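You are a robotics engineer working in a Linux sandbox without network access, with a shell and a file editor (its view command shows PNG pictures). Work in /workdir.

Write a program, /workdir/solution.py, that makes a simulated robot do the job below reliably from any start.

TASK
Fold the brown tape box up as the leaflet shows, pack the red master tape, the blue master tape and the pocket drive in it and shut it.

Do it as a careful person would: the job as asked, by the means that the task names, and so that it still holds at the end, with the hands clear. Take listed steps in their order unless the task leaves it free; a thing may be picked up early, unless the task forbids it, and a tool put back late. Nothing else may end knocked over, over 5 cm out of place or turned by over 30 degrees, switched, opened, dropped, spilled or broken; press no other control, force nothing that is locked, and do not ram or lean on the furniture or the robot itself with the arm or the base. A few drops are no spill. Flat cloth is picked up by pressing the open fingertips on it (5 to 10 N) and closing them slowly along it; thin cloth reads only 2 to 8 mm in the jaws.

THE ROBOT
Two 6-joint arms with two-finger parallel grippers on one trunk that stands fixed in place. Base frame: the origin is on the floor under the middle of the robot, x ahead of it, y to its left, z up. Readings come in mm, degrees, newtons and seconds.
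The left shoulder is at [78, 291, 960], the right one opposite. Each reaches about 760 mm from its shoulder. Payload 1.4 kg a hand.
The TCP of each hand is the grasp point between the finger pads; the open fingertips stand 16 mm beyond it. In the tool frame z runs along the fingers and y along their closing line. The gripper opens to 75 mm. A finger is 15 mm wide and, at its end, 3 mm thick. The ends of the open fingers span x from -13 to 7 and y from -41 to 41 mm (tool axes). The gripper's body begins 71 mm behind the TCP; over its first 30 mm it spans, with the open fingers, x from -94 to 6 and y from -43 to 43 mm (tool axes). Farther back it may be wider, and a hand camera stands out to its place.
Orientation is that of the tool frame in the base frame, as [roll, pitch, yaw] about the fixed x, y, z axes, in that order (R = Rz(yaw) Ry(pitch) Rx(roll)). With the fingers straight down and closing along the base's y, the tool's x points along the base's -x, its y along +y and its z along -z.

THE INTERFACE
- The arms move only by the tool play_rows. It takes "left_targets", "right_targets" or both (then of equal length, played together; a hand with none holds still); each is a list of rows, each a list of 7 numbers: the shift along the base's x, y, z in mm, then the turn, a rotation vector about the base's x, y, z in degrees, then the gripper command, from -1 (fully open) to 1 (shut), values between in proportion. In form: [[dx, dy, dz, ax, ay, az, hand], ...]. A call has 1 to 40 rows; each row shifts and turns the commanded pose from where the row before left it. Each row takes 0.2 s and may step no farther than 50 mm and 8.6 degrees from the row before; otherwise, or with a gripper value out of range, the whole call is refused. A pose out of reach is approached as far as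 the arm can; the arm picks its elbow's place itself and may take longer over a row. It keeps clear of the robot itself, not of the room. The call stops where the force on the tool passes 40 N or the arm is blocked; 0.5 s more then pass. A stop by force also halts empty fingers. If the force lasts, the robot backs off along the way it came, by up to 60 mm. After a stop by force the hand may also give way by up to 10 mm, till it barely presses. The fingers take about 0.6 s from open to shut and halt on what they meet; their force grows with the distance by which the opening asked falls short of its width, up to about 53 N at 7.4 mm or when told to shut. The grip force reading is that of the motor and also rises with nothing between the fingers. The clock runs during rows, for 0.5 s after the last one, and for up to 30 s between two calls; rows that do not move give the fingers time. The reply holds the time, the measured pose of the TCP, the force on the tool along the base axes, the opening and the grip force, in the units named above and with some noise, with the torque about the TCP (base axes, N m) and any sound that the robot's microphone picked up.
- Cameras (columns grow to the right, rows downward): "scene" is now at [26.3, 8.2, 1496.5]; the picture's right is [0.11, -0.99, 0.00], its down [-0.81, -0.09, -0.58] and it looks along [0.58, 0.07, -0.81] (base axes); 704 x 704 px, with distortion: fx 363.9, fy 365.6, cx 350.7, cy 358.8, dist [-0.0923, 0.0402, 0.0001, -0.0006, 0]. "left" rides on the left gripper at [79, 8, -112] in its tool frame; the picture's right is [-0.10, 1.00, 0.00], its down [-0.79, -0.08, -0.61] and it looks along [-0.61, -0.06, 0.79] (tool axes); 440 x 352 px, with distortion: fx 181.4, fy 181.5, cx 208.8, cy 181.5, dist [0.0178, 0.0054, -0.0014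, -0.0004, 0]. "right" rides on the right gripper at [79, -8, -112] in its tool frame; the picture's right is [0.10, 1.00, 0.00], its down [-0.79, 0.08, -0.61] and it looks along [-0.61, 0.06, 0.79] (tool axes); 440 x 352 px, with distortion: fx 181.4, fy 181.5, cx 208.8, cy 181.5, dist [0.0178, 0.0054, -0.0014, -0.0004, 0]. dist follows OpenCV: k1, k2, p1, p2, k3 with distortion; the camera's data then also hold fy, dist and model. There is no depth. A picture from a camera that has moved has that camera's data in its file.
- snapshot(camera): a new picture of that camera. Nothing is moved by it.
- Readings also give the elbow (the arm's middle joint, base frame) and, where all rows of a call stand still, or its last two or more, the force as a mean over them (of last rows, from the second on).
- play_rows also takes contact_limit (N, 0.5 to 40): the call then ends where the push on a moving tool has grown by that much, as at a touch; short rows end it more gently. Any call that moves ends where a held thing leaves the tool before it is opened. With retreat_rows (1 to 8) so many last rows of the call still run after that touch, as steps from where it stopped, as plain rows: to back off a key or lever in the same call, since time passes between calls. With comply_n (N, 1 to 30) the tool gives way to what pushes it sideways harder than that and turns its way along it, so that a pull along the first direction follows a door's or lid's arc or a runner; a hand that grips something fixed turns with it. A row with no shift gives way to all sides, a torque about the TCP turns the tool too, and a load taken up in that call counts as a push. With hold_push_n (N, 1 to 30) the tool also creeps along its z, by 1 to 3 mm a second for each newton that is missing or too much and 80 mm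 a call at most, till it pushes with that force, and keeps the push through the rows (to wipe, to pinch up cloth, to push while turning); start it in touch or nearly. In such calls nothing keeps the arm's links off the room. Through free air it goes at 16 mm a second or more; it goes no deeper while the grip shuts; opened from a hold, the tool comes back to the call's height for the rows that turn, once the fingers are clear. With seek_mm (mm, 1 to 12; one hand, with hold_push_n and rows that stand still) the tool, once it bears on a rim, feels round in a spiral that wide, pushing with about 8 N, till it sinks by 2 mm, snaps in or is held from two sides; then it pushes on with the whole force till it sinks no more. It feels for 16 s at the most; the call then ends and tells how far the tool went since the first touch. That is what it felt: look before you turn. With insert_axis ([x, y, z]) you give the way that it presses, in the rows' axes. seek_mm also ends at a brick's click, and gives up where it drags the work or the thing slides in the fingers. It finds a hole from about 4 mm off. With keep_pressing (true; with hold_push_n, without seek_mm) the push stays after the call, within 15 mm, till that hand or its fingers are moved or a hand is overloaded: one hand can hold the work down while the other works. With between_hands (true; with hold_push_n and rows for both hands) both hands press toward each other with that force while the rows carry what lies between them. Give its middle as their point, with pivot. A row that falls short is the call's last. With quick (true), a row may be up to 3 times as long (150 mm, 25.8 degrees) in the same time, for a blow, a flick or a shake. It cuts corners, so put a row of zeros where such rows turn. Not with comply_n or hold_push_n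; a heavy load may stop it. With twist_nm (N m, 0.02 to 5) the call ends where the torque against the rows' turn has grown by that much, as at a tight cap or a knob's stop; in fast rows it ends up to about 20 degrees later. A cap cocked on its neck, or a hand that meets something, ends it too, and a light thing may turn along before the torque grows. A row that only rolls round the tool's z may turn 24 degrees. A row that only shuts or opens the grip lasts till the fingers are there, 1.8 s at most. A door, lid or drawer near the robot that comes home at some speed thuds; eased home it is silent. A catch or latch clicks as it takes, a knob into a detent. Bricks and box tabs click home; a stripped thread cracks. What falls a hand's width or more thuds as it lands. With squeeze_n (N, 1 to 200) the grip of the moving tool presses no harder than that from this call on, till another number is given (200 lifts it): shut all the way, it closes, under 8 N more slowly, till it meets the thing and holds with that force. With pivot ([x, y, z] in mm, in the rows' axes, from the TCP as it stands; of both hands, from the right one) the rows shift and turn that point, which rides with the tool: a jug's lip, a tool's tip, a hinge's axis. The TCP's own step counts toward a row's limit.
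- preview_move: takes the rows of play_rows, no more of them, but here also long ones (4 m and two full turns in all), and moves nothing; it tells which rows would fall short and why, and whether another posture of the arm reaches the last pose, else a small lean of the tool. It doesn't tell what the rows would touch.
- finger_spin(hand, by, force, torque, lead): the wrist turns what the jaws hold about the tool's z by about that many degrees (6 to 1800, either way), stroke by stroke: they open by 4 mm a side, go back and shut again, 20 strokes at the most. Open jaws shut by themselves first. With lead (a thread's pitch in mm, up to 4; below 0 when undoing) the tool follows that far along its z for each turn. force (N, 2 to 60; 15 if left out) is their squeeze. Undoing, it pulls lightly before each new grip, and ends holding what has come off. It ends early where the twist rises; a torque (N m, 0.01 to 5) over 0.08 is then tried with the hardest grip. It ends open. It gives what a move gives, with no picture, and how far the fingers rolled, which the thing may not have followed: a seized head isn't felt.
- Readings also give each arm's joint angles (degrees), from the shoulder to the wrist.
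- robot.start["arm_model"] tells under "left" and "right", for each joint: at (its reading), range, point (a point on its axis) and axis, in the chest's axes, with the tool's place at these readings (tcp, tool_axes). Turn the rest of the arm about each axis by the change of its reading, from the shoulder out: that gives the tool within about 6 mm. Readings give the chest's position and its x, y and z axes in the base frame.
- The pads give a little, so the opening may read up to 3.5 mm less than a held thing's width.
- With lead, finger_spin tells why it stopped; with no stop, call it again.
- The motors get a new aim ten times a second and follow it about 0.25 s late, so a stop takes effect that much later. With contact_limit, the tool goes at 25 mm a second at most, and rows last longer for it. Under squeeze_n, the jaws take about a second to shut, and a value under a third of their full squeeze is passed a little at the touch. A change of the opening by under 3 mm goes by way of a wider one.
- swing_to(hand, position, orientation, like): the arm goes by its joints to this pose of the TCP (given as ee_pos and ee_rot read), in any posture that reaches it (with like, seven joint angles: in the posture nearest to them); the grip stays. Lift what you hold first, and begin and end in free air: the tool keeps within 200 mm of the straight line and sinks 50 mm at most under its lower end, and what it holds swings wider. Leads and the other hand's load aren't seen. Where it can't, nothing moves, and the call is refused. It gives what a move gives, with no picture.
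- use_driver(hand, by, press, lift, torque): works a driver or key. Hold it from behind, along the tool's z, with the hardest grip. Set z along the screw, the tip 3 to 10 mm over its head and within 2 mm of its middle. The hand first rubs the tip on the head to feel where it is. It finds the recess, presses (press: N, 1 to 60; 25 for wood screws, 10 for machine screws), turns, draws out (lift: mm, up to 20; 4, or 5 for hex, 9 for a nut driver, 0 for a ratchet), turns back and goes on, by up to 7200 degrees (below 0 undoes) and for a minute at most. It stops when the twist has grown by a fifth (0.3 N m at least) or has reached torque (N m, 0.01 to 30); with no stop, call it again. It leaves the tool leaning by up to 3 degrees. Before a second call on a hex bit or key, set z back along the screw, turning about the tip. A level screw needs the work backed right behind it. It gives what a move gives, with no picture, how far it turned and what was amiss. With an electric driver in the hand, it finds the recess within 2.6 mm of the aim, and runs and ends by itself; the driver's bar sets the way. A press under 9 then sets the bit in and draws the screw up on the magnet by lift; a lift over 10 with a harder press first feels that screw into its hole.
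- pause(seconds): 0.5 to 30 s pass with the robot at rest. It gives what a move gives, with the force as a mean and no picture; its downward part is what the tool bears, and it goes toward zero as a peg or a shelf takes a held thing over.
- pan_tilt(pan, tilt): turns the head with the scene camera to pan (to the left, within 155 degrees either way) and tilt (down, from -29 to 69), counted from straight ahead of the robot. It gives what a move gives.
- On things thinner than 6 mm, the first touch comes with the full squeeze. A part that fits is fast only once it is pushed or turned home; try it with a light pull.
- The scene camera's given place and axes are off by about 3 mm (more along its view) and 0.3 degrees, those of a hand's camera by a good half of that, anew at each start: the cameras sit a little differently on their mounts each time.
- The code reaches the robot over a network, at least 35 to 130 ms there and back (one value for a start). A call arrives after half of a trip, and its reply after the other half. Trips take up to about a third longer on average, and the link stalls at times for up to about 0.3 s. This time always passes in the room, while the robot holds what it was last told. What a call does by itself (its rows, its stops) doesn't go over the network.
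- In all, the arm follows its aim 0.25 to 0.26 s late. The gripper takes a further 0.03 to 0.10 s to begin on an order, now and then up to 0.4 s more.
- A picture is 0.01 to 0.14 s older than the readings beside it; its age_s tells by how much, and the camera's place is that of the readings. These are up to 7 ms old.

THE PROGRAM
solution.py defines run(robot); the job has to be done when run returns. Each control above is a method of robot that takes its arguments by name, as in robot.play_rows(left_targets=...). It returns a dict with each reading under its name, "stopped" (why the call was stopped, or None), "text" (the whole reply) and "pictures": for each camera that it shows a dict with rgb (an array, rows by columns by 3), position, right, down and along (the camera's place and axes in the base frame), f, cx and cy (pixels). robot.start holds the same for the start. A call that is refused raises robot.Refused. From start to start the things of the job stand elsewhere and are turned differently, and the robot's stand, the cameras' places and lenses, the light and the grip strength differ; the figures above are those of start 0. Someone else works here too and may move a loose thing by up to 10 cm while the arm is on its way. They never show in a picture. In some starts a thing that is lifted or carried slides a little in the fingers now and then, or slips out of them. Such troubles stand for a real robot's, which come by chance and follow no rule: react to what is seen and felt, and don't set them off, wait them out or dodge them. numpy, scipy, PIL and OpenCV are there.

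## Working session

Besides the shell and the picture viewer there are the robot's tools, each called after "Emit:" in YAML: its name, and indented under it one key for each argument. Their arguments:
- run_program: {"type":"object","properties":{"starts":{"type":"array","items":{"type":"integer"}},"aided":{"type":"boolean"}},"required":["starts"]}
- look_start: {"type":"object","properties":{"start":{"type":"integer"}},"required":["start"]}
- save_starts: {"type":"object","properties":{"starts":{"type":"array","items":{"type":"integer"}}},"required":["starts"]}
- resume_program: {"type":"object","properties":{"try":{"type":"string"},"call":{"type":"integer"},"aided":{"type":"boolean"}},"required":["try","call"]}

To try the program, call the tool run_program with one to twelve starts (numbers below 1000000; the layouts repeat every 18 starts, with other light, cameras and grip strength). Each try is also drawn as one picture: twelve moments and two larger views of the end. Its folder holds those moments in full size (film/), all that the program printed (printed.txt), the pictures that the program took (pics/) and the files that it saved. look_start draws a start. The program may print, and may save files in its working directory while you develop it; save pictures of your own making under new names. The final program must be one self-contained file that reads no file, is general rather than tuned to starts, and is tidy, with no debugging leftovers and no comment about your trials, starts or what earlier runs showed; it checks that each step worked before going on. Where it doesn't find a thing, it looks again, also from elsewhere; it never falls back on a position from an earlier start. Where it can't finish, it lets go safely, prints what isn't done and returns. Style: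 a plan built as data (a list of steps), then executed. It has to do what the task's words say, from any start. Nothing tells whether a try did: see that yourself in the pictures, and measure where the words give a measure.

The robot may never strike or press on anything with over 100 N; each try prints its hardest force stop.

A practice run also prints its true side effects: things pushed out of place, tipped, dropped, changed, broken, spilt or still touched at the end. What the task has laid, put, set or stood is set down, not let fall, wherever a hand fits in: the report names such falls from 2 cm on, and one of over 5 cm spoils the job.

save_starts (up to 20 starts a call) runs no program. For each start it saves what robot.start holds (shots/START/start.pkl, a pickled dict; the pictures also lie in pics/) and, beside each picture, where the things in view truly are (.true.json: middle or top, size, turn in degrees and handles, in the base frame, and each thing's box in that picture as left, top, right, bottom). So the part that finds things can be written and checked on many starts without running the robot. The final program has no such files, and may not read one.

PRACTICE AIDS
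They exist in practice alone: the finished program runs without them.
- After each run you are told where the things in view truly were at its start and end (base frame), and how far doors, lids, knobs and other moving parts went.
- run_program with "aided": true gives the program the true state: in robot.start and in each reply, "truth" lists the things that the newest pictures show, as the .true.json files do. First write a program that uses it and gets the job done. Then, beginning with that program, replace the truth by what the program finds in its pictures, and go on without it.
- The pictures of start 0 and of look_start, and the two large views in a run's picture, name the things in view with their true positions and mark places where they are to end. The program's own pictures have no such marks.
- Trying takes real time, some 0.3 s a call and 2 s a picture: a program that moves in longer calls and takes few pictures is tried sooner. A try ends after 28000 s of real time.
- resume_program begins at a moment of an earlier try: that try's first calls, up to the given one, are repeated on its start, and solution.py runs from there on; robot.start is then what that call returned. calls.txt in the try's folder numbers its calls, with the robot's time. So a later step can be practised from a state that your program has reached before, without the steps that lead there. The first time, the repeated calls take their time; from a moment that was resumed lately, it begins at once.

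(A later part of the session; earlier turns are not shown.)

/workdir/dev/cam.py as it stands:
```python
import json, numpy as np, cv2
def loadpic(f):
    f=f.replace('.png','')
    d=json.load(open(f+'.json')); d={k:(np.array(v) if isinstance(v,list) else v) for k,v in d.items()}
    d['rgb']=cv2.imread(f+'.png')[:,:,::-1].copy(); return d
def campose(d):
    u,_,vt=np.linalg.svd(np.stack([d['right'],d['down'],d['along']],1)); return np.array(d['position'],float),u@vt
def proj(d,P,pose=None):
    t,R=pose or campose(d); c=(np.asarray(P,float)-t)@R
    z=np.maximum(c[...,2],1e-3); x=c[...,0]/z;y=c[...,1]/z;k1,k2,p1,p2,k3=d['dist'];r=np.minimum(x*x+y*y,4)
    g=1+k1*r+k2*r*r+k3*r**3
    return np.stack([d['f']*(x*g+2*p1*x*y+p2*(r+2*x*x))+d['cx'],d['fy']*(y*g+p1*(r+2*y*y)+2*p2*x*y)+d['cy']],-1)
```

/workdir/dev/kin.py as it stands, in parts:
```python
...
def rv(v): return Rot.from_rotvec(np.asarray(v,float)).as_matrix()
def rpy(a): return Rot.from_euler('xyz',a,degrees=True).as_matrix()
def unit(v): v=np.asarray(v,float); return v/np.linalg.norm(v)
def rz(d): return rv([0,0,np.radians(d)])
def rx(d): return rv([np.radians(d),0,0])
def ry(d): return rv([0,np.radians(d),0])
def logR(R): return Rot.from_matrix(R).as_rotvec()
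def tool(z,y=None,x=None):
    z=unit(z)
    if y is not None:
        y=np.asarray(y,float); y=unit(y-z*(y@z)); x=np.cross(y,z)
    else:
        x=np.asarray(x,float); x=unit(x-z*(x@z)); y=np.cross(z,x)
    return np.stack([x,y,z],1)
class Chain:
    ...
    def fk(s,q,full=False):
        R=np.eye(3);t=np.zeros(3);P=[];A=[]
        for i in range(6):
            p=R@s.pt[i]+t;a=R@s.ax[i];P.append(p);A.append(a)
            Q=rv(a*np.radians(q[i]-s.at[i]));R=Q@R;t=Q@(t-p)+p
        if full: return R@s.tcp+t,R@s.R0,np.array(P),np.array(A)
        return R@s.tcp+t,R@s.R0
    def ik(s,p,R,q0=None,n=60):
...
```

View /workdir/pics/a.png

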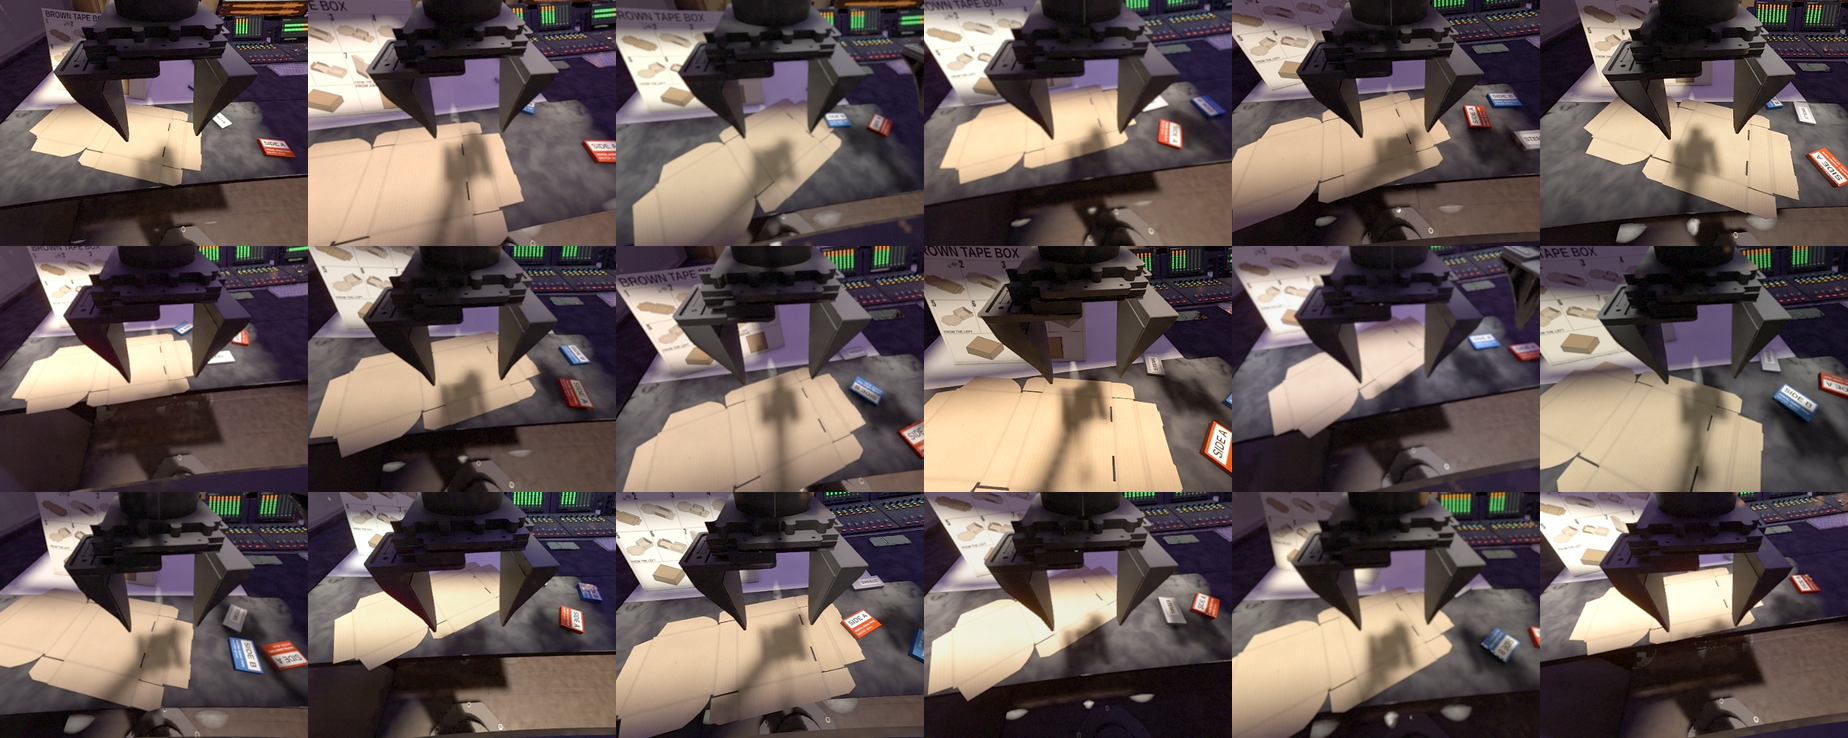

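```bash
cd /workdir/dev; cat > lib0.py <<'E'
import pickle
class Rec:
    def __init__(s,r): s._r=r; s.start=r.start; s.Refused=r.Refused; s.log=[('start',{},{k:v for k,v in r.start.items() if k!='pictures'})]; s.f=open('log.txt','w')
    def __getattr__(s,n):
        def f(**k):
            o=getattr(s._r,n)(**k); s.log.append((n,k,{a:b for a,b in o.items() if a!='pictures'})); return o
        return f
    def p(s,*a): print('#%d'%(len(s.log)-1),*a,file=s.f,flush=True)
    def save(s): pickle.dump(s.log,open('log.pkl','wb'))
np.set_printoptions(suppress=True,precision=1,linewidth=200)
def run(robot):
    r=Rec(robot)
    try: main(r)
    finally: r.save()
class Arms:
    def __init__(s,robot):
        s.r=robot; s.last=robot.start; s.n=0
        s.cmd={h:s.pose(h) for h in('left','right')}
        s.g={h:1-2*s.last[h+'_grip_width']/75 for h in s.cmd}
        s.g={h:float(np.clip(round(v,1),-1,1)) for h,v in s.g.items()}
        s.ch={h:Chain(s.last['arm_model'][h],np.array(s.last['chest position'])) for h in s.cmd}
        for c in s.ch.values(): c.rng=c.rng+[3,-3]
    def q(s,h): return np.array(s.last[h+'_joint angles'])[[0,1,3,4,5,6]]
    def pose(s,h): return np.array(s.last[h+'_ee_pos'],float),rpy(s.last[h+'_ee_rot'])
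    def ok(s,h,way):
        c=s.cmd[h];g=s.g[h]; rows=s.rows(h,way); s.cmd[h]=c;s.g[h]=g
        p,R=c;q=s.q(h)
        for r in rows:
            p=p+r[:3];R=rv(np.radians(r[3:6]))@R;q,e=s.ch[h].ik(p,R,q,15)
            if e>1: return False
        return True
    def rows(s,h,way,step=30,turn=7):
        p,R=s.cmd[h]; out=[]; g=s.g[h]
        for w in way:
            p1=np.asarray(w[0],float) if w[0] is not None else p; R1=w[1] if w[1] is not None else R
            if len(w)>2 and w[2] is not None: g=w[2]
            d=p1-p; a=np.degrees(logR(R1@R.T))
            n=int(max(1,np.ceil(np.linalg.norm(d)/step),np.ceil(np.linalg.norm(a)/turn)))
            out+=[[*map(float,d/n),*map(float,a/n),float(g)]]*n
            p,R=p1,R1
        s.cmd[h]=(p,R); s.g[h]=g
        return out
    def go(s,h,way,step=30,turn=7,say=True,**k):
        if not s.ok(h,way): s.r.p('UNREACHABLE',h,way[-1][0])
        rows=s.rows(h,way,step,turn)
        for i in range(0,len(rows),40):
            s.last=s.r.play_rows(**{h+'_targets':rows[i:i+40]},**k)
            if s.last['stopped']: s.r.p(s.last['stopped']); s.cmd[h]=s.pose(h); break
        if say: s.say(h)
        return s.last
    def say(s,h):
        p,R=s.pose(h);c,Rc=s.cmd[h];L=s.last
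        s.r.p('t%.1f'%L['time'],h[0],p,'lag',p-c,np.degrees(logR(R@Rc.T)),'F',L[h+'_contact_force'],'w',L[h+'_grip_width'],'q',s.q(h).round().astype(int),[l for l in L['text'].split('\n') if not l.startswith(('left','right','time','chest','head'))] or '')
E
cat > e3.py <<'E'
def main(robot):
    A=Arms(robot); D=tool([0,0,-1],[0,1,0]); rng=np.random.default_rng(1)
    b=[t for t in robot.start['truth'] if t['name']=='brown tape box'][0]; c=np.array(b['centre'])
    park={'left':[250,380,1000],'right':[250,-380,1000]}
    for h in park: A.go(h,[(park[h],D)])
    robot.snapshot(camera='scene')
    for h in park:
        n=0
        for it in range(400):
            tgt=c+rz(b['yaw'])@[rng.uniform(-70,70),rng.uniform(-130,130),0]
            R=rz(rng.uniform(-110,110))@ry(rng.uniform(-15,40))@rx(rng.uniform(-30,30))@D
            al=R@unit([-.45,0,.89])
            if al[2]>-.6: continue
            p=tgt-al*rng.uniform(60,170)
            if p[2]<810 or not A.ok(h,[(p,R)]): continue
            A.go(h,[(p,R,rng.choice([-1,1,1,0]))],step=45,turn=8.5); robot.snapshot(camera=h); n+=1
            if n==20: break
        A.go(h,[(A.cmd[h][0]+[0,0,60],None),(park[h],D)])
E
cat kin.py lib0.py e3.py > ../solution.py
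```

```text
(no output)
```

Emit:
run_program:
  starts: [14]
  aided: true

```text
start 14: the program ran to its end; ended at 108 s after 85 calls; force stops 0; side effects: none; picture: runs/004_start14/film.png
truly, at the start (base frame, mm): brown tape box middle [331.0, 69.0, 751.0], turned 7.0 degrees; master tape middle [359.0, -167.0, 760.0], turned -66.0 degrees; brown tape box inside top [331.0, 70.0, 753.0], turned 7.0 degrees; master tape middle [283.0, -289.0, 758.0], turned 136.0 degrees; pocket drive middle [508.0, -250.0, 760.0], turned 91.0 degrees; brown tape box left side middle [215.0, 54.0, 751.0], turned to -0.0 degrees (shut 90.0, open 0.0); brown tape box front wall middle [347.0, -53.0, 751.0], turned to -0.0 degrees (shut 90.0, open 0.0); brown tape box left front ear middle [231.0, -68.0, 751.0], turned to -0.0 degrees (shut 90.0, open 0.0); brown tape box back wall middle [316.0, 190.0, 751.0], turned to 0.0 degrees (shut 90.0, open 0.0); brown tape box left back ear middle [200.0, 175.0, 751.0], turned to 0.0 degrees (shut 90.0, open 0.0); brown tape box wall top middle [350.0, -81.0, 751.0], turned to -0.0 degrees (shut 90.0, open 0.0); brown tape box right side middle [448.0, 83.0, 751.0], turned to -0.0 degrees (shut 90.0, open 0.0); brown tape box inner wall middle [354.0, -110.0, 751.0], turned to 0.0 degrees (shut 90.0, open 0.0); brown tape box right front ear middle [463.0, -38.0, 751.0], turned to -0.0 degrees (shut 90.0, open 0.0); brown tape box right back ear middle [432.0, 204.0, 751.0], turned to 0.0 degrees (shut 90.0, open 0.0); brown tape box lid middle [302.0, 306.0, 751.0], turned to 0.0 degrees (shut 90.0, open 0.0)
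truly, at the end (base frame, mm): brown tape box middle [331.0, 69.0, 751.0], turned 7.0 degrees; master tape middle [359.0, -167.0, 760.0], turned -66.0 degrees; brown tape box inside top [331.0, 70.0, 753.0], turned 7.0 degrees; master tape middle [283.0, -289.0, 758.0], turned 136.0 degrees; pocket drive middle [508.0, -250.0, 760.0], turned 91.0 degrees; brown tape box lid flap middle [288.0, 418.0, 751.0], turned to 0.0 degrees (shut 90.0, open 0.0); brown tape box lid middle [302.0, 306.0, 751.0], turned to 0.0 degrees (shut 90.0, open 0.0); brown tape box left lid wing middle [195.0, 296.0, 751.0], turned to 0.0 degrees (shut 90.0, open 0.0); brown tape box right lid wing middle [407.0, 323.0, 751.0], turned to 0.0 degrees (shut 90.0, open 0.0); brown tape box back wall middle [316.0, 190.0, 751.0], turned to 0.0 degrees (shut 90.0, open 0.0); brown tape box left back ear middle [200.0, 175.0, 751.0], turned to 0.0 degrees (shut 90.0, open 0.0); brown tape box right back ear middle [432.0, 204.0, 751.0], turned to 0.0 degrees (shut 90.0, open 0.0); brown tape box inner wall middle [354.0, -110.0, 751.0], turned to 0.0 degrees (shut 90.0, open 0.0); brown tape box left front ear middle [231.0, -68.0, 751.0], turned to -0.0 degrees (shut 90.0, open 0.0); brown tape box wall top middle [350.0, -81.0, 751.0], turned to -0.0 degrees (shut 90.0, open 0.0); brown tape box left side middle [215.0, 54.0, 751.0], turned to -0.0 degrees (shut 90.0, open 0.0)
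truly, parts that move: brown tape box left side turns from 90 (shut) to 0 (open) degrees: -0 at the start, -0 to -0 on the way, -0 at the end; brown tape box front wall turns from 90 (shut) to 0 (open) degrees: -0 at the start, -0 to -0 on the way, -0 at the end; brown tape box left front ear turns from 90 (shut) to 0 (open) degrees: -0 at the start, -0 to -0 on the way, -0 at the end; brown tape box back wall turns from 90 (shut) to 0 (open) degrees: 0 at the start, 0 to 0 on the way, 0 at the end; brown tape box left back ear turns from 90 (shut) to 0 (open) degrees: 0 at the start, 0 to 0 on the way, 0 at the end; brown tape box wall top turns from 90 (shut) to 0 (open) degrees: -0 at the start, -0 to -0 on the way, -0 at the end; brown tape box right side turns from 90 (shut) to 0 (open) degrees: -0 at the start, -0 to -0 on the way, -0 at the end; brown tape box inner wall turns from 90 (shut) to 0 (open) degrees: 0 at the start, 0 to 0 on the way, 0 at the end
```

```bash
cd /workdir/dev; ls ../runs/004_start14/ ; ls ../runs/004_start14/pics | head -12 | tr '\n' ' '; head -5 ../runs/004_start14/log.txt; grep -c UNRE ../runs/004_start14/log.txt; grep "\['" ../runs/004_start14/log.txt | head -5
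cat > model.py <<'E'
TABLE=750.0
HALF=1.5
def mirrored(half): return half+[(-x,y) for x,y in half[::-1]]
def make_panels():
    P={}
    def add(name,parent,pivot,axis,outline): P[name]=(parent,np.array([*pivot,0.]),np.array([*axis,0.]),np.array([(x,y,0.) for x,y in outline]))
    add('base',None,(0,0),(1,0),mirrored([(91.5,-97),(91.5,96)]))
    add('front','base',(0,-97),(-1,0),mirrored([(93,-148),(93,-97)]))
    add('top','front',(0,-148),(-1,0),mirrored([(90,-154.5),(90,-148)]))
    add('inner','top',(0,-154.5),(-1,0),mirrored([(32,-204.5),(33,-207.5),(67,-207.5),(68,-204.5),(87,-204.5),(89.5,-154.5)]))
    add('back','base',(0,96),(1,0),mirrored([(92,96),(92,147)]))
    add('lid','back',(0,147),(1,0),mirrored([(86.5,147),(86.5,331)]))
    add('flap','lid',(0,331),(1,0),mirrored([(83,331),(72,371)]))
    for s,n in((1,'R'),(-1,'L')):
        f=lambda o:[(s*x,y) for x,y in o][::s]
        add('side'+n,'base',(s*91.5,0),(0,-s),f([(91.5,-93.5),(143,-93.5),(143,93),(91.5,93)]))
        add('fear'+n,'side'+n,(0,-93.5),(-1,0),f([(94.5,-154),(132,-154),(141.5,-135),(141.5,-93.5),(94.5,-93.5)]))
        add('bear'+n,'side'+n,(0,93),(1,0),f([(94.5,93),(141.5,93),(141.5,132),(132,151),(94.5,151)]))
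        add('wing'+n,'lid',(s*86.5,0),(0,-s),f([(86.5,153),(103,163),(118,180),(130,200),(130,306),(86.5,323)]))
    return P
PANELS=make_panels()
E
cat > flatfit.py <<'E'
from cam import *; from kin import *; import pickle,glob
exec(open('model.py').read())
from scipy.ndimage import map_coordinates
np.set_printoptions(suppress=True,precision=2,linewidth=200)
def gripmask(d,h,w):
    sg=1 if h=='left' else -1
    t=np.array([79,7.8*sg,-112.]);al=unit([-.61,-.06*sg,.79]);r=unit([-.1*sg,1,0]);r=unit(r-al*(r@al));Rc=np.stack([r,np.cross(al,r),al],1)
    m=np.zeros(d['rgb'].shape[:2],'uint8')
    parts=[[(x,y,z) for x in(-94,8) for y in(-47,47) for z in(-71,-108)],[(x,y,z) for x in(-70,-10) for y in(-32,32) for z in(-100,-160)]]
    for s in(1,-1):
        parts.append([(x,s*(w/2+y),z) for x,ys,z in((7,(-1,4),17),(-8,(-1,4),17),(8,(-1,13),-30),(8,(-1,25),-75),(-75,(-1,25),-75),(-25,(-1,10),-10)) for y in ys])
    for p in parts: cv2.fillConvexPoly(m,cv2.convexHull(proj(d,np.array(p,float),(t,Rc)).round().astype('int32')),1)
    return cv2.dilate(m,np.ones((5,5),'uint8'))
def outline(step=5):
    S=[];N=[];I=[]
    for n,(par,pv,ax,o) in PANELS.items():
        for k,(a,b) in enumerate(zip(o,np.roll(o,-1,0))):
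            L=np.linalg.norm(b-a);t=(b-a)/L;nr=np.array([t[1],-t[0],0])
            for u in np.arange(2.5,L-2,step):
                p=a+t*u
                if any(cv2.pointPolygonTest(q[3][:,:2].astype('float32'),tuple((p+nr*e)[:2]),False)>=0 for q in PANELS.values() for e in(1,6)): continue
                S.append(p);N.append(nr);I.append((n,k))
    return np.array(S),np.array(N),I
S,N,I=outline()
def feat(d):
    a=d['rgb'].astype('float32'); return cv2.GaussianBlur(np.maximum(a[...,0]*1.0-a[...,2]*.3,0)**.8,(0,0),.7)
def fit(d,Rb,tb,mask,pose=None,ranges=(22,14,8,5,3,2,2)):
    t,R=pose or campose(d);t0,R0=t,R;F=feat(d);P=S@Rb.T+tb;Nw=N@Rb.T;H,W=F.shape
    for rg in ranges:
        uv=proj(d,P,(t,R));tg=proj(d,P+np.cross([0,0,1],Nw),(t,R))-uv;nn=np.stack([tg[:,1],-tg[:,0]],1);nn/=np.linalg.norm(nn,axis=1)[:,None]+1e-9
        nn*=np.sign(((proj(d,P+Nw,(t,R))-uv)*nn).sum(1))[:,None]
        ok=(uv[:,0]>3)&(uv[:,0]<W-4)&(uv[:,1]>3)&(uv[:,1]<H-4)&(((P-t)@R)[:,2]>20)
        ok[ok]&=mask[uv[ok,1].astype(int),uv[ok,0].astype(int)]==0
        s=np.arange(-rg-1,rg+1.01,.5);Q=uv[:,None]+nn[:,None]*s[None,:,None]
        v=map_coordinates(F,[Q[...,1],Q[...,0]],order=1,mode='nearest');mk=map_coordinates(mask,[Q[...,1],Q[...,0]],order=0,mode='nearest')
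        g=(v[:,:-2]-v[:,2:])*(mk[:,1:-1]==0);k=g[:,1:-1].argmax(1)+1;i=np.arange(len(k))
        a,b,c=g[i,k-1],g[i,k],g[i,k+1];off=s[1:-1][k]+.5*np.clip(.5*(a-c)/np.minimum(a-2*b+c,-1e-6),-1,1)
        ok&=b>2.5; tgt=uv+nn*off[:,None]
        for it in range(6):
            def res(x): return ((proj(d,P[ok],(t+x[:3],rv(x[3:]/200)@R))-tgt[ok])*nn[ok]).sum(1)
            r0=res(np.zeros(6));J=np.stack([(res(e*.01)-r0)/.01 for e in np.eye(6)],1)
            w=1/(1+(r0/max(.5,rg/4))**2)**2*.2;pr=np.r_[t-t0,200*logR(R@R0.T)]
            Hs=J.T@(J*w[:,None])*(1 if rg<6 else .05)*10+np.eye(6)/100
            x=-np.linalg.solve(Hs,J.T@(w*r0)*(1 if rg<6 else .05)*10+pr/100);t=t+x[:3];R=rv(x[3:]/200)@R
    return t,R,ok,r0,tgt,np.linalg.inv(Hs),nn
def draw(d,pose,Rb,tb,mask):
    im=cv2.resize(((d['rgb']/255.)**.7*255).astype('uint8'),None,fx=2,fy=2,interpolation=cv2.INTER_CUBIC)
    for u in proj(d,S@Rb.T+tb,pose): 
        if abs(u).max()<2000: cv2.circle(im,tuple((u*2+.5).round().astype(int)),1,(0,0,255),-1)
    cs,_=cv2.findContours(cv2.resize(mask,None,fx=2,fy=2),cv2.RETR_LIST,cv2.CHAIN_APPROX_NONE);cv2.drawContours(im,cs,-1,(0,255,0),1)
    return im[::-1,::-1]
if __name__=='__main__':
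    run='../runs/004_start14';L=pickle.load(open(run+'/log.pkl','rb'));out=[];ims=[]
    Rb=rz(7.1);tb=np.array([331,69,753.])
    for i,(n,k,o) in enumerate(L):
        if n=='snapshot' and k['camera']!='scene':
            h=k['camera'];d=loadpic(f'{run}/pics/{i:03d}_{h}');m=gripmask(d,h,o[h+'_grip_width'])
            t,R,ok,r,tgt,C,nn=fit(d,Rb,tb,m);t0,R0=campose(d);p=np.array(o[h+'_ee_pos']);dR=R@R0.T
            pt=t+dR@(p-t0)
            print(i,h[0],ok.sum(),'%.2f'%np.median(abs(r)),'dp',pt-p,'dR',np.degrees(logR(dR)),'sd %.1f'%np.sqrt(np.trace(C[:3,:3])),np.array(o[h+'_joint angles'])[[0,1,3,4,5,6]].round().astype(int))
            ims.append(cv2.resize(draw(d,(t,R),Rb,tb,m),None,fx=.66,fy=.66,interpolation=cv2.INTER_AREA))
    ims=ims[:3]+ims[20:23]
    cv2.imwrite('../pics/a.png',np.vstack([np.hstack(ims[i:i+3]) for i in (0,3)])[:,:,::-1])
E
python3 flatfit.py
```

```text
calls.txt
film
film.png
log.pkl
log.txt
pics
printed.txt
solution.py
000_left.json 000_left.png 000_right.json 000_right.png 000_scene.json 000_scene.png 003_scene.json 003_scene.png 005_left.json 005_left.png 007_left.json 007_left.png #1 t3.0 l [248.7 381.2 999.4] lag [-1.3  1.2 -0.6] [ 0.7 -0.1  0.2] F [-0.6, -1.5, -0.4] w 75.1 q [-19  -6 106  80  91 -19] 
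#2 t4.5 r [ 247.6 -379.7  996.9] lag [-2.4  0.3 -3.1] [-0.3  0.3  0.1] F [0.2, 0.5, 0.1] w 75.0 q [-19  -6 106  80  90 -19] 
#4 t7.3 l [311.1   9.3 838.4] lag [ 1.3 -0.   0.1] [-0.5 -0.  -0.2] F [-2.0, 2.7, -0.5] w 37.7 q [ 51  41  81  65 108  65] 
#6 t9.0 l [332.7  39.2 817.9] lag [-0.1  0.5 -0.7] [ 0.4 -0.  -0. ] F [2.4, -2.0, 0.0] w 0.0 q [ 40  31 102  37  89  30] 
#8 t11.2 l [207.6 115.8 891.7] lag [ 2.1 -1.4 -1.4] [-0.2  0.3  0.4] F [0.1, -0.5, 0.5] w 75.0 q [ 65  22 107  70 114  18] 
0Traceback (most recent call last):
  File "/workdir/dev/flatfit.py", line 57, in <module>
    h=k['camera'];d=loadpic(f'{run}/pics/{i:03d}_{h}');m=gripmask(d,h,o[h+'_grip_width'])
                                                                      ~^^^^^^^^^^^^^^^^^
KeyError: 'left_grip_width'
```

View /workdir/pics/a.png

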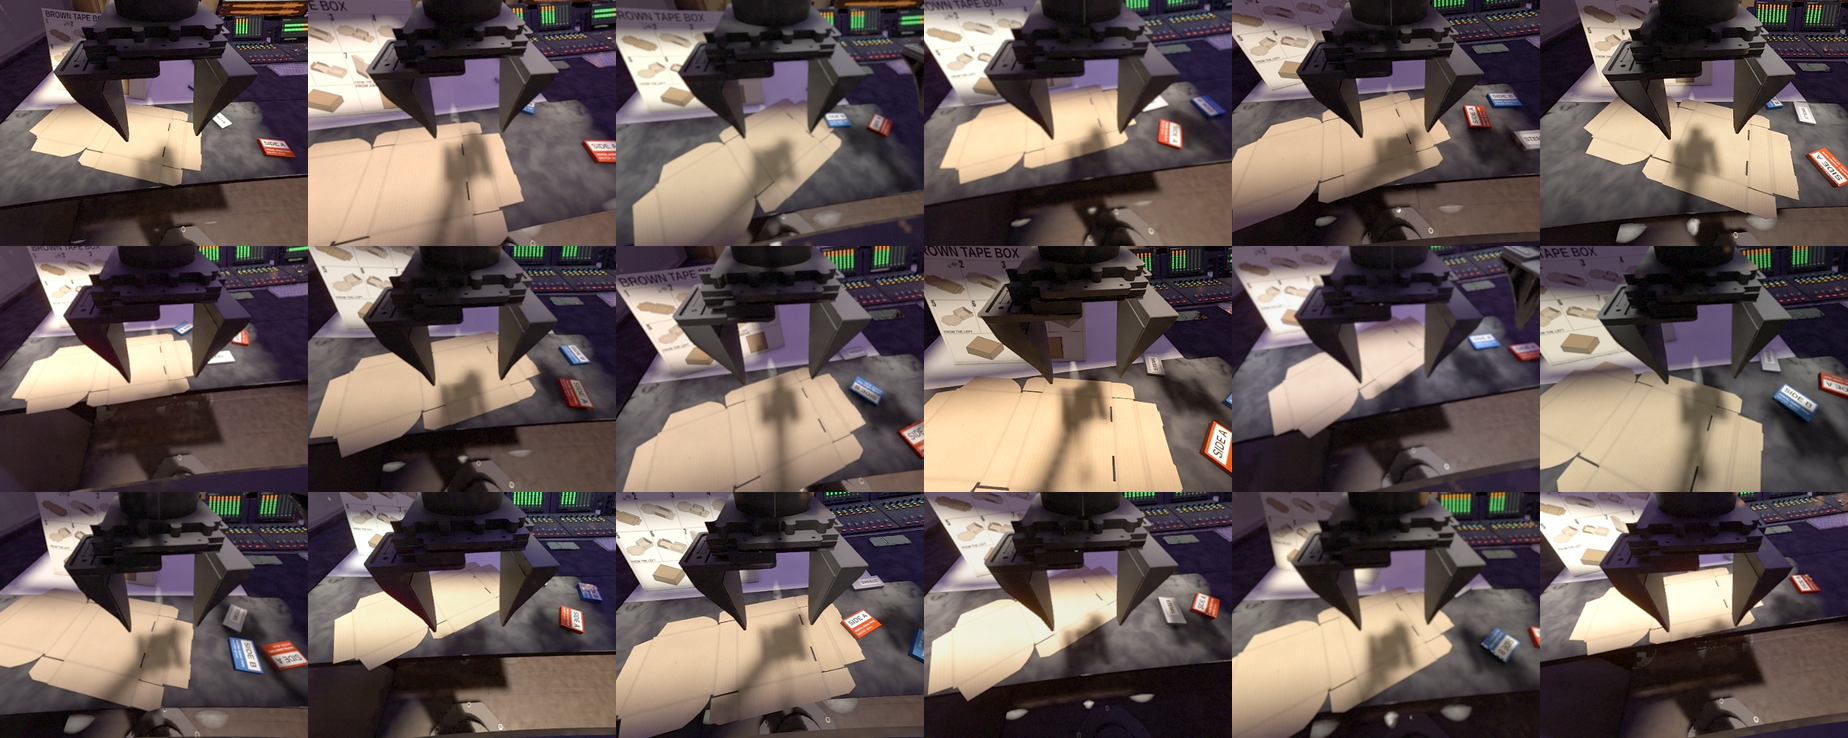

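```bash
cd /workdir/dev; sed -i "s/h=k\['camera'\];d=loadpic/o=L[i-1][2];h=k['camera'];d=loadpic/" flatfit.py; python3 flatfit.py
```

```text
5 l 124 0.21 dp [ 0.67 13.6   5.23] dR [3.27 1.18 0.95] sd 2.1 [ 51  41  81  65 108  65]
7 l 102 0.14 dp [ 2.33 18.38 -2.87] dR [3.68 3.18 1.93] sd 1.9 [ 40  31 102  37  89  30]Traceback (most recent call last):
  File "/workdir/dev/flatfit.py", line 57, in <module>
    o=L[i-1][2];h=k['camera'];d=loadpic(f'{run}/pics/{i:03d}_{h}');m=gripmask(d,h,o[h+'_grip_width'])
                                ~~~~~~~^^^^^^^^^^^^^^^^^^^^^^^^^^^
  File "/workdir/dev/cam.py", line 4, in loadpic
    d=json.load(open(f+'.json')); d={k:(np.array(v) if isinstance(v,list) else v) for k,v in d.items()}
                ~~~~^^^^^^^^^^^
FileNotFoundError: [Errno 2] No such file or directory: '../runs/004_start14/pics/009_left.json'
```

```bash
cd /workdir/dev; cat >> cam.py <<'E'
def loadrun(run):
    import glob,pickle
    run=glob.glob(f'/workdir/runs/{run:03d}_*')[0] if isinstance(run,int) else run
    L=pickle.load(open(run+'/log.pkl','rb')); fs=sorted(f for f in glob.glob(run+'/pics/*.png')); snaps=[i for i,l in enumerate(L) if l[0]=='snapshot']
    fs=fs[len(fs)-len(snaps):]; out=[]
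    for i,f in zip(snaps,fs):
        j=i
        while L[j][0]=='snapshot': j-=1
        out.append(dict(i=i,file=f,cam=L[i][1]['camera'],state=L[j][2],truth=L[i][2].get('truth')))
    return L,out
E
python3 - <<'E'
s=open('flatfit.py').read()
s=s.replace("run='../runs/004_start14';L=pickle.load(open(run+'/log.pkl','rb'));","L,sn=loadrun(4);")
s=s.replace("for i,(n,k,o) in enumerate(L):\n        if n=='snapshot' and k['camera']!='scene':","for z in sn:\n        if z['cam']!='scene':")
s=s.replace("o=L[i-1][2];h=k['camera'];d=loadpic(f'{run}/pics/{i:03d}_{h}')","o=z['state'];i=z['i'];h=z['cam'];d=loadpic(z['file'])")
open('flatfit.py','w').write(s)
E
python3 flatfit.py
```

```text
5 l 124 0.21 dp [ 0.67 13.6   5.23] dR [3.27 1.18 0.95] sd 2.1 [ 51  41  81  65 108  65]
7 l 102 0.14 dp [ 2.33 18.38 -2.87] dR [3.68 3.18 1.93] sd 1.9 [ 40  31 102  37  89  30]
9 l 131 0.21 dp [10.75 17.    2.98] dR [ 4.09 -0.82  1.66] sd 3.1 [ 65  22 107  70 114  18]
11 l 177 0.11 dp [5.04 4.27 6.31] dR [1.09 5.1  1.23] sd 1.3 [ -2  35 106  61  52  24]
13 l 167 0.12 dp [ 5.46 10.19  5.29] dR [2.54 4.55 1.7 ] sd 1.5 [14 46 72 81 62 18]
15 l 190 0.20 dp [-0.27  0.72  2.81] dR [0.89 4.83 1.75] sd 1.1 [ -3  20 117  49  61 -10]
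17 l 168 0.11 dp [-0.1  12.67 -0.02] dR [2.77 2.98 2.33] sd 1.4 [ 31   4 125  46  97 -16]
19 l 123 0.10 dp [1.21 0.44 8.54] dR [1.81 3.13 1.32] sd 3.0 [  0  39 100  62  62  64]
21 l 140 0.16 dp [6.02 7.83 0.35] dR [3.6  3.89 1.7 ] sd 1.8 [24 46 80 67 66 99]
23 l 99 0.24 dp [1.23 6.2  5.95] dR [2.23 3.77 1.92] sd 2.0 [ 10  26 117  57  72 -50]
25 l 139 0.12 dp [-1.32 11.43  6.82] dR [3.18 1.34 2.17] sd 3.8 [ 30  28  95  64  91 -51]
27 l 124 0.20 dp [-0.31 12.06 -1.54] dR [2.57 3.24 2.01] sd 1.9 [ 23  15 121  42  84  72]
29 l 81 0.12 dp [ 2.2   9.26 -4.37] dR [4.73 0.12 2.25] sd 3.8 [46 30 95 58 79 -1]
31 l 106 0.17 dp [ 2.41 14.85 -7.7 ] dR [4.34 3.13 1.78] sd 2.0 [ 42  23 113  28  75  40]
33 l 186 0.15 dp [  3.73  13.63 -11.27] dR [3.37 3.75 1.98] sd 1.2 [ 38   7 123  27  79 101]
35 l 114 0.15 dp [ 3.84  9.96 11.48] dR [4.22 0.19 1.83] sd 3.5 [ 36  47  82  83  94 -41]
37 l 130 0.17 dp [ 3.31 13.97 -3.07] dR [3.85 3.11 2.33] sd 1.3 [35 30 98 48 81 67]
39 l 127 0.12 dp [7.22 8.14 9.16] dR [3.47 2.79 1.56] sd 1.3 [ 28  43  90  73  95 -17]
41 l 149 0.10 dp [ 2.79 16.28 -6.24] dR [3.67 3.28 2.2 ] sd 0.7 [ 38  10 128  27  80  33]
43 l 136 0.12 dp [ 3.55  5.86 -0.76] dR [2.59 4.26 1.79] sd 2.1 [ 15  32 104  48  65  92]
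46 r 138 0.15 dp [  5.23 -11.26  -4.54] dR [-1.99  0.91 -1.34] sd 1.7 [ 63  17 115  38 103 107]
48 r 193 0.13 dp [ 2.33 -6.45 -2.  ] dR [-2.    2.12 -1.28] sd 0.7 [ 38  14 130  20  69  62]
50 r 147 0.13 dp [ 1.29 -6.59 -3.17] dR [-1.8   2.   -1.22] sd 1.6 [ 38  11 131  20  76  65]
52 r 183 0.16 dp [ 2.18 -9.85 -1.26] dR [-2.03  1.94 -1.46] sd 0.8 [ 47  34  90  42  90 -26]
54 r 176 0.12 dp [ 4.28 -7.53  1.67] dR [-2.38  0.86 -1.44] sd 1.3 [ 67  36  82  63 103   0]
56 r 134 0.14 dp [  3.3  -11.1   -0.37] dR [-2.66  0.85 -1.38] sd 1.5 [ 61  52  65  59  82 -12]
58 r 176 0.29 dp [ 3.82 -5.7   0.48] dR [-2.63  1.24 -1.25] sd 0.8 [51 52 68 67 80 46]
60 r 153 0.23 dp [  5.46 -11.04  -7.75] dR [-2.67  1.06 -1.56] sd 0.7 [63 44 79 39 86 84]
62 r 104 0.08 dp [ 3.93 -5.23  0.66] dR [-2.08  1.73 -1.45] sd 2.8 [37 53 62 75 77 74]
64 r 113 0.18 dp [ 1.34 -7.17  0.12] dR [-1.86  0.83 -1.26] sd 1.2 [50 48 66 71 95 48]
66 r 176 0.22 dp [ 1.75 -6.64 -1.61] dR [-2.29  1.89 -1.24] sd 0.9 [ 42  15 118  36  72  62]
68 r 123 0.13 dp [ 1.52 -6.83 -1.48] dR [-1.84  1.85 -1.38] sd 1.9 [ 40  18 120  31  82  69]
70 r 191 0.11 dp [ 2.2  -2.26  1.93] dR [-1.21  2.55 -0.92] sd 1.5 [ 12  23 112  42  45  61]
72 r 134 0.16 dp [ 2.   -7.64  2.79] dR [-2.09  1.45 -1.5 ] sd 1.2 [ 39  48  70  68  84 -32]
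74 r 180 0.16 dp [ 1.93 -7.31  1.86] dR [-2.28  0.62 -1.32] sd 1.7 [ 56  38  74  74  92 -25]
76 r 149 0.17 dp [ 3.09 -7.51  1.25] dR [-2.36  1.13 -1.13] sd 1.1 [ 50  62  44  79  89 -13]
78 r 136 0.22 dp [ 2.45 -7.16 -0.17] dR [-2.22  1.54 -1.33] sd 1.2 [ 48  55  62  67  96 -59]
80 r 117 0.15 dp [  3.72 -10.84  -2.99] dR [-2.36  0.34 -1.08] sd 2.8 [ 74  38  92  40 107 -26]
82 r 193 0.18 dp [ 3.5  -7.49 -6.09] dR [-2.76  1.6  -1.21] sd 1.0 [ 54  13 120  23  73  90]
84 r 169 0.18 dp [ 3.98 -8.22 -0.83] dR [-2.95  0.93 -1.59] sd 1.9 [60 42 71 62 83 14]
```

View /workdir/pics/a.png

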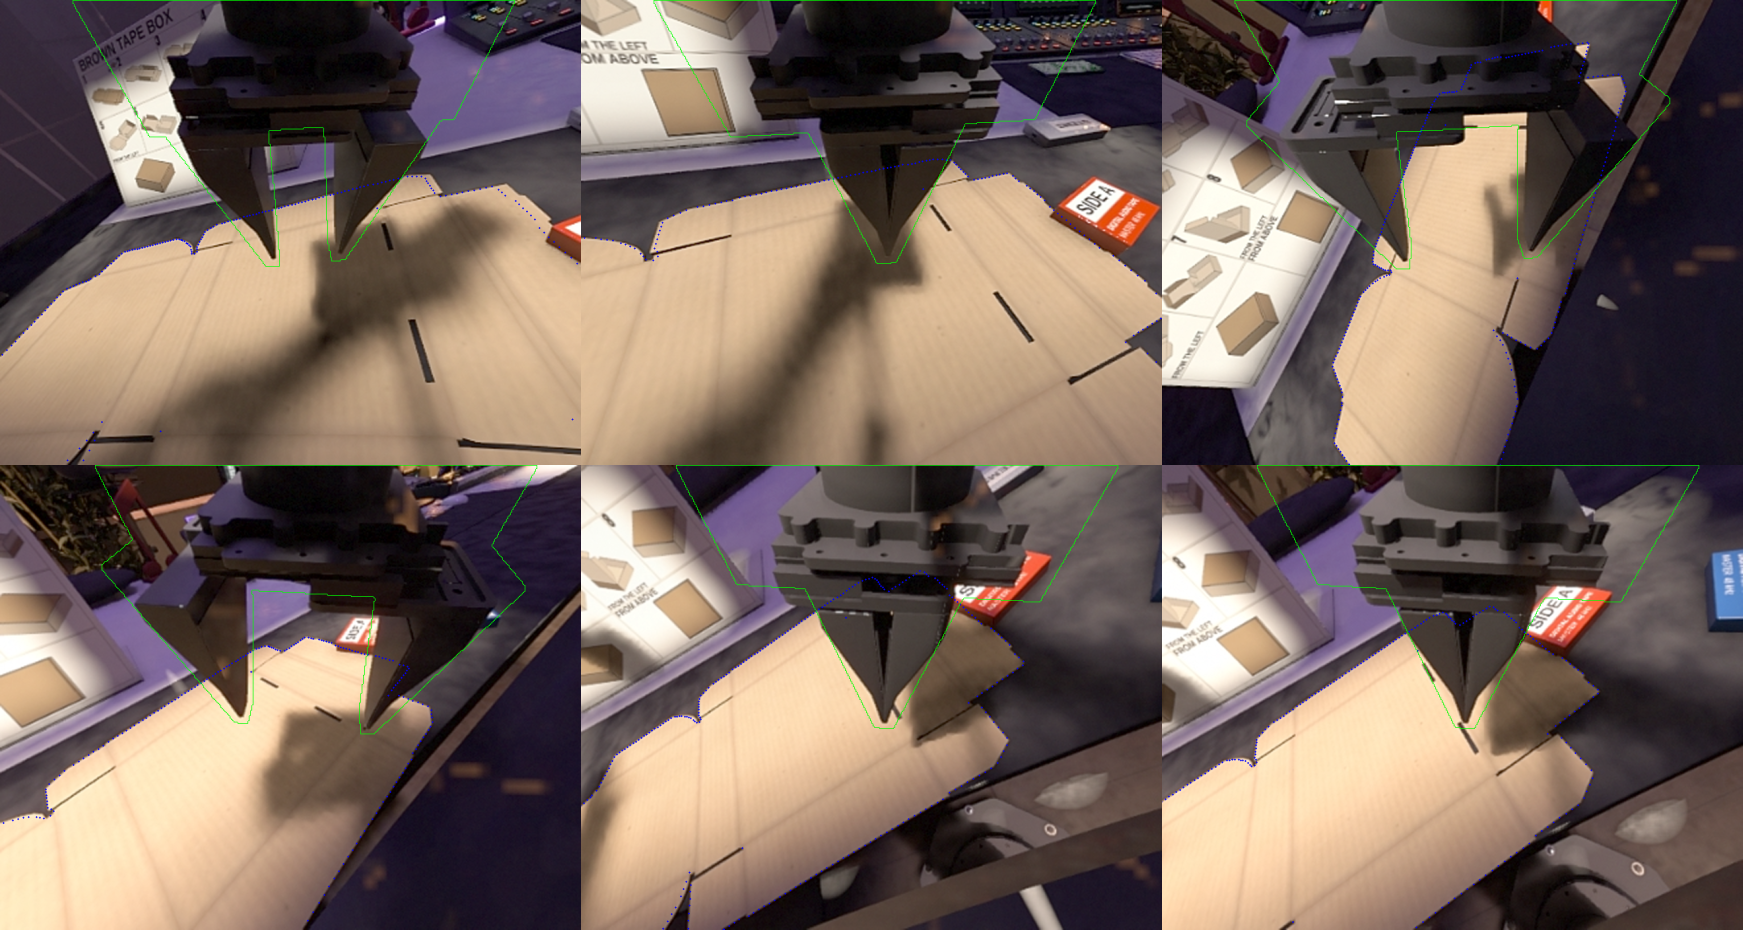

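```bash
cd /workdir/dev; cat > ba.py <<'E'
from flatfit import *
from scipy.optimize import least_squares
import sys
run=int(sys.argv[1]) if len(sys.argv)>1 else 4
L,sn=loadrun(run);st=L[0][2]
b=[t for t in st['truth'] if t['name']=='brown tape box'][0]
Rb=rz(7.1);tb=np.array([331,69,753.])
def grav(ch,q):
    t,R,P,A=ch.fk(q,True)
    com=[(P[1]+P[2])/2,(P[2]+P[3])/2,P[4],t+R@[-40,0,-100]];m=[1.2,.9,.7,.9];first=[1,2,3,5]
    return np.array([sum(A[j]@np.cross(c-P[j],[0,0,-9.81e-3*mm]) for c,mm,f in zip(com,m,first) if f>=j) for j in range(6)])
allres=[]
for h in('left','right'):
    ch=Chain(st['arm_model'][h],np.array(st['chest position']));V=[]
    for z in sn:
        if z['cam']!=h: continue
        o=z['state'];d=loadpic(z['file']);q=np.array(o[h+'_joint angles'])[[0,1,3,4,5,6]]
        j=z['i']-1;k=j-1
        while L[k][0]=='snapshot':k-=1
        qp=np.array(L[k][2][h+'_joint angles'])[[0,1,3,4,5,6]]
        V.append(dict(d=d,q=q,m=gripmask(d,h,o[h+'_grip_width']),g=grav(ch,q),dir=np.sign(q-qp),p=np.array(o[h+'_ee_pos']),R=rpy(o[h+'_ee_rot']),pose=None))
    print('fk check',np.max([np.linalg.norm(ch.fk(v['q'])[0]-v['p']) for v in V]))
    def pose(v,x):
        dq=x[:6]+x[6:12]*v['g']+x[12:18]*np.tanh(v['g']/.05)+x[18:24]*v['dir']
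        p0,R0=ch.fk(v['q']);p1,R1=ch.fk(v['q']+dq);dR=R1@R0.T;t,R=campose(v['d'])
        return p1+dR@(t-p0)+R@x[24:27]+x[30:33],rv([0,0,x[33]/57.3])@dR@R@rv(np.radians(x[27:30])),p1-p0+x[30:33],dR
    for rep in range(2):
        for v in V:
            t,R,ok,r,tgt,C,nn=fit(v['d'],Rb,tb,v['m'],v['pose'],(22,14,8,5,3,2,2) if rep==0 else (4,3,2,2)); v.update(t=t,Rf=R,H=np.linalg.cholesky(np.linalg.inv(C)).T,ok=ok,r=r,nn=nn)
        for name,sd in (('offsets',[3]*6+[1e-4]*18),('+sag',[3]*6+[1]*6+[1e-4]*12),('+play',[3]*6+[1]*12+[1e-4]*6),('+dir',[3]*6+[1]*18)):
            sd=np.array(sd+[1]*3+[.2]*3+[.5]*3+[.2])
            def f(x):
                o=[x/sd]
                for v in V:
                    t,R,_,_=pose(v,x);o.append(v['H']@np.r_[t-v['t'],200*logR(R@v['Rf'].T)]/3)
                return np.concatenate(o)
            s=least_squares(f,np.zeros(34),loss='soft_l1',x_scale=sd)
            if rep:
                e=[]
                for v in V:
                    t,R,dp,dR=pose(v,s.x);t0,R0=campose(v['d']);loc=R0.T@(v['p']-t0);e.append(t+R@loc-v['t']-v['Rf']@loc)
                print(h,name,'cost %.0f'%s.cost,'tip rms',np.sqrt(np.mean(np.square(e),0)),'\n   off',s.x[:6],'sag',s.x[6:12],'\n   play',s.x[12:18],'dir',s.x[18:24],'\n   cam',s.x[24:30],'base',s.x[30:])
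        for v in V: v['pose']=pose(v,s.x)[:2]
    print('g range',np.min([v['g'] for v in V],0),np.max([v['g'] for v in V],0))
    for v in V:
        P=S@Rb.T+tb;sc=((proj(v['d'],P+N@Rb.T,(v['t'],v['Rf']))-proj(v['d'],P,(v['t'],v['Rf'])))*v['nn']).sum(1)
        for i,r in zip(np.where(v['ok'])[0],v['r']):
            if sc[i]>.45: allres.append((i,-r/sc[i]))
import collections;E=collections.defaultdict(list)
for i,r in allres:E[I[i]].append(r)
print(' '.join('%s%d:%.1f(%d)'%(k[0],k[1],np.median(v),len(v)) for k,v in sorted(E.items())))
E
python3 ba.py
```

```text
fk check 0.5889687612412997
left offsets cost 140 tip rms [2.09 1.3  1.18] 
   off [0.23 0.6  0.99 3.15 0.62 1.75] sag [ 0. -0.  0.  0. -0.  0.] 
   play [ 0.  0.  0.  0. -0.  0.] dir [-0. -0.  0. -0.  0. -0.] 
   cam [-0.17  1.33 -6.3  -0.14  0.13  0.04] base [22.45  1.7  -1.9   0.5 ]
left +sag cost 112 tip rms [1.74 1.44 1.2 ] 
   off [-0.37  0.59 -0.27  3.36  0.7   1.57] sag [-0.   -0.01  0.18  0.34 -0.03  0.24] 
   play [ 0.  0. -0. -0.  0.  0.] dir [-0. -0.  0. -0. -0. -0.] 
   cam [ 0.4  -0.29 -3.39 -0.03  0.16  0.01] base [18.69  0.1   0.1   0.1 ]
left +play cost 101 tip rms [1.66 1.36 1.23] 
   off [-0.37  0.74 -0.56  3.46  0.81  1.68] sag [ 0.   -0.01  0.19  0.56 -1.42  0.02] 
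   play [-0.    0.08 -0.06 -0.1   0.28  0.39] dir [-0. -0.  0. -0. -0. -0.] 
   cam [ 0.37 -0.41 -3.7  -0.02  0.15  0.03] base [17.87  0.09 -0.04  0.04]
left +dir cost 92 tip rms [1.44 1.32 1.16] 
   off [-0.31  0.56 -0.8   3.4   0.85  1.81] sag [ 0.    0.01  0.26  0.34 -1.57  0.02] 
   play [ 0.    0.06 -0.09 -0.08  0.27  0.42] dir [-0.06 -0.04  0.02 -0.03 -0.04 -0.09] 
   cam [ 0.46 -0.34 -3.78 -0.08  0.13  0.02] base [17.54  0.44 -0.07 -0.01]
g range [ 0.    5.49  3.64 -0.7  -0.21 -0.02] [ 0.   10.39  5.47  0.93  0.34  0.02]
fk check 0.8246993605387137
right offsets cost 105 tip rms [1.08 0.92 1.24] 
   off [0.01 0.8  0.25 1.72 0.16 1.27] sag [ 0. -0.  0.  0. -0.  0.] 
   play [-0.  0.  0.  0.  0.  0.] dir [-0. -0.  0. -0.  0. -0.] 
   cam [ 0.85  1.96 -4.58 -0.2  -0.06 -0.16] base [10.16  0.2  -0.17 -0.21]
right +sag cost 74 tip rms [0.91 0.87 1.05] 
   off [-0.37  0.04 -1.34  2.06  0.21  1.03] sag [-0.    0.03  0.22  0.87  0.9   0.16] 
   play [ 0.  0. -0.  0.  0.  0.] dir [-0. -0.  0. -0. -0. -0.] 
   cam [ 0.24  0.56 -0.17  0.11 -0.09 -0.1 ] base [6.26 0.33 0.14 0.01]
right +play cost 62 tip rms [0.85 0.81 0.9 ] 
   off [-0.27  0.15 -1.4   2.11  0.33  1.05] sag [-0.    0.03  0.24  0.84 -0.42  0.02] 
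   play [-0.    0.02 -0.14  0.05  0.27  0.38] dir [-0. -0.  0. -0.  0. -0.] 
   cam [-0.11  0.26 -0.29  0.09 -0.04 -0.02] base [ 6.42  0.29  0.15 -0.04]
right +dir cost 45 tip rms [0.89 0.78 0.71] 
   off [-0.33  0.31 -1.71  2.11  0.32  1.05] sag [ 0.    0.02  0.28  0.68 -0.34  0.  ] 
   play [ 0.    0.03 -0.17  0.05  0.23  0.02] dir [-0.09 -0.06  0.   -0.02 -0.06 -0.06] 
   cam [-0.2   0.69 -0.65  0.11 -0.02  0.01] base [5.91 0.1  0.23 0.01]
g range [ 0.    6.29  4.54 -0.03 -0.18 -0.01] [ 0.   12.23  5.59  0.93  0.43  0.01]
back1:0.9(15) bearL0:0.1(132) bearL1:-0.6(62) bearL2:-0.4(142) bearR1:-0.4(59) bearR2:-0.8(24) bearR3:0.3(103) bearR4:-0.3(14) fearL1:-0.1(180) fearL2:-0.6(80) fearL3:-0.0(117) fearR0:-0.0(83) fearR1:-0.5(40) fearR2:-0.1(74) flap0:-0.8(12) flap1:0.2(59) flap2:-1.4(35) front3:1.0(17) inner1:0.1(67) inner3:0.0(30) inner4:-0.2(144) inner6:-0.0(190) inner7:0.0(39) inner9:0.1(80) inner11:-0.5(87) lid0:0.9(15) lid1:-1.5(4) lid2:1.7(38) sideL0:0.1(31) sideL1:0.0(942) sideR0:1.2(16) sideR1:0.1(485) wingL0:0.1(37) wingL1:0.1(215) wingL2:0.8(66) wingL3:2.5(77) wingL4:2.6(71) wingR0:1.8(65) wingR1:1.9(82) wingR2:0.4(64) wingR3:-0.0(143) wingR4:0.3(28)
```

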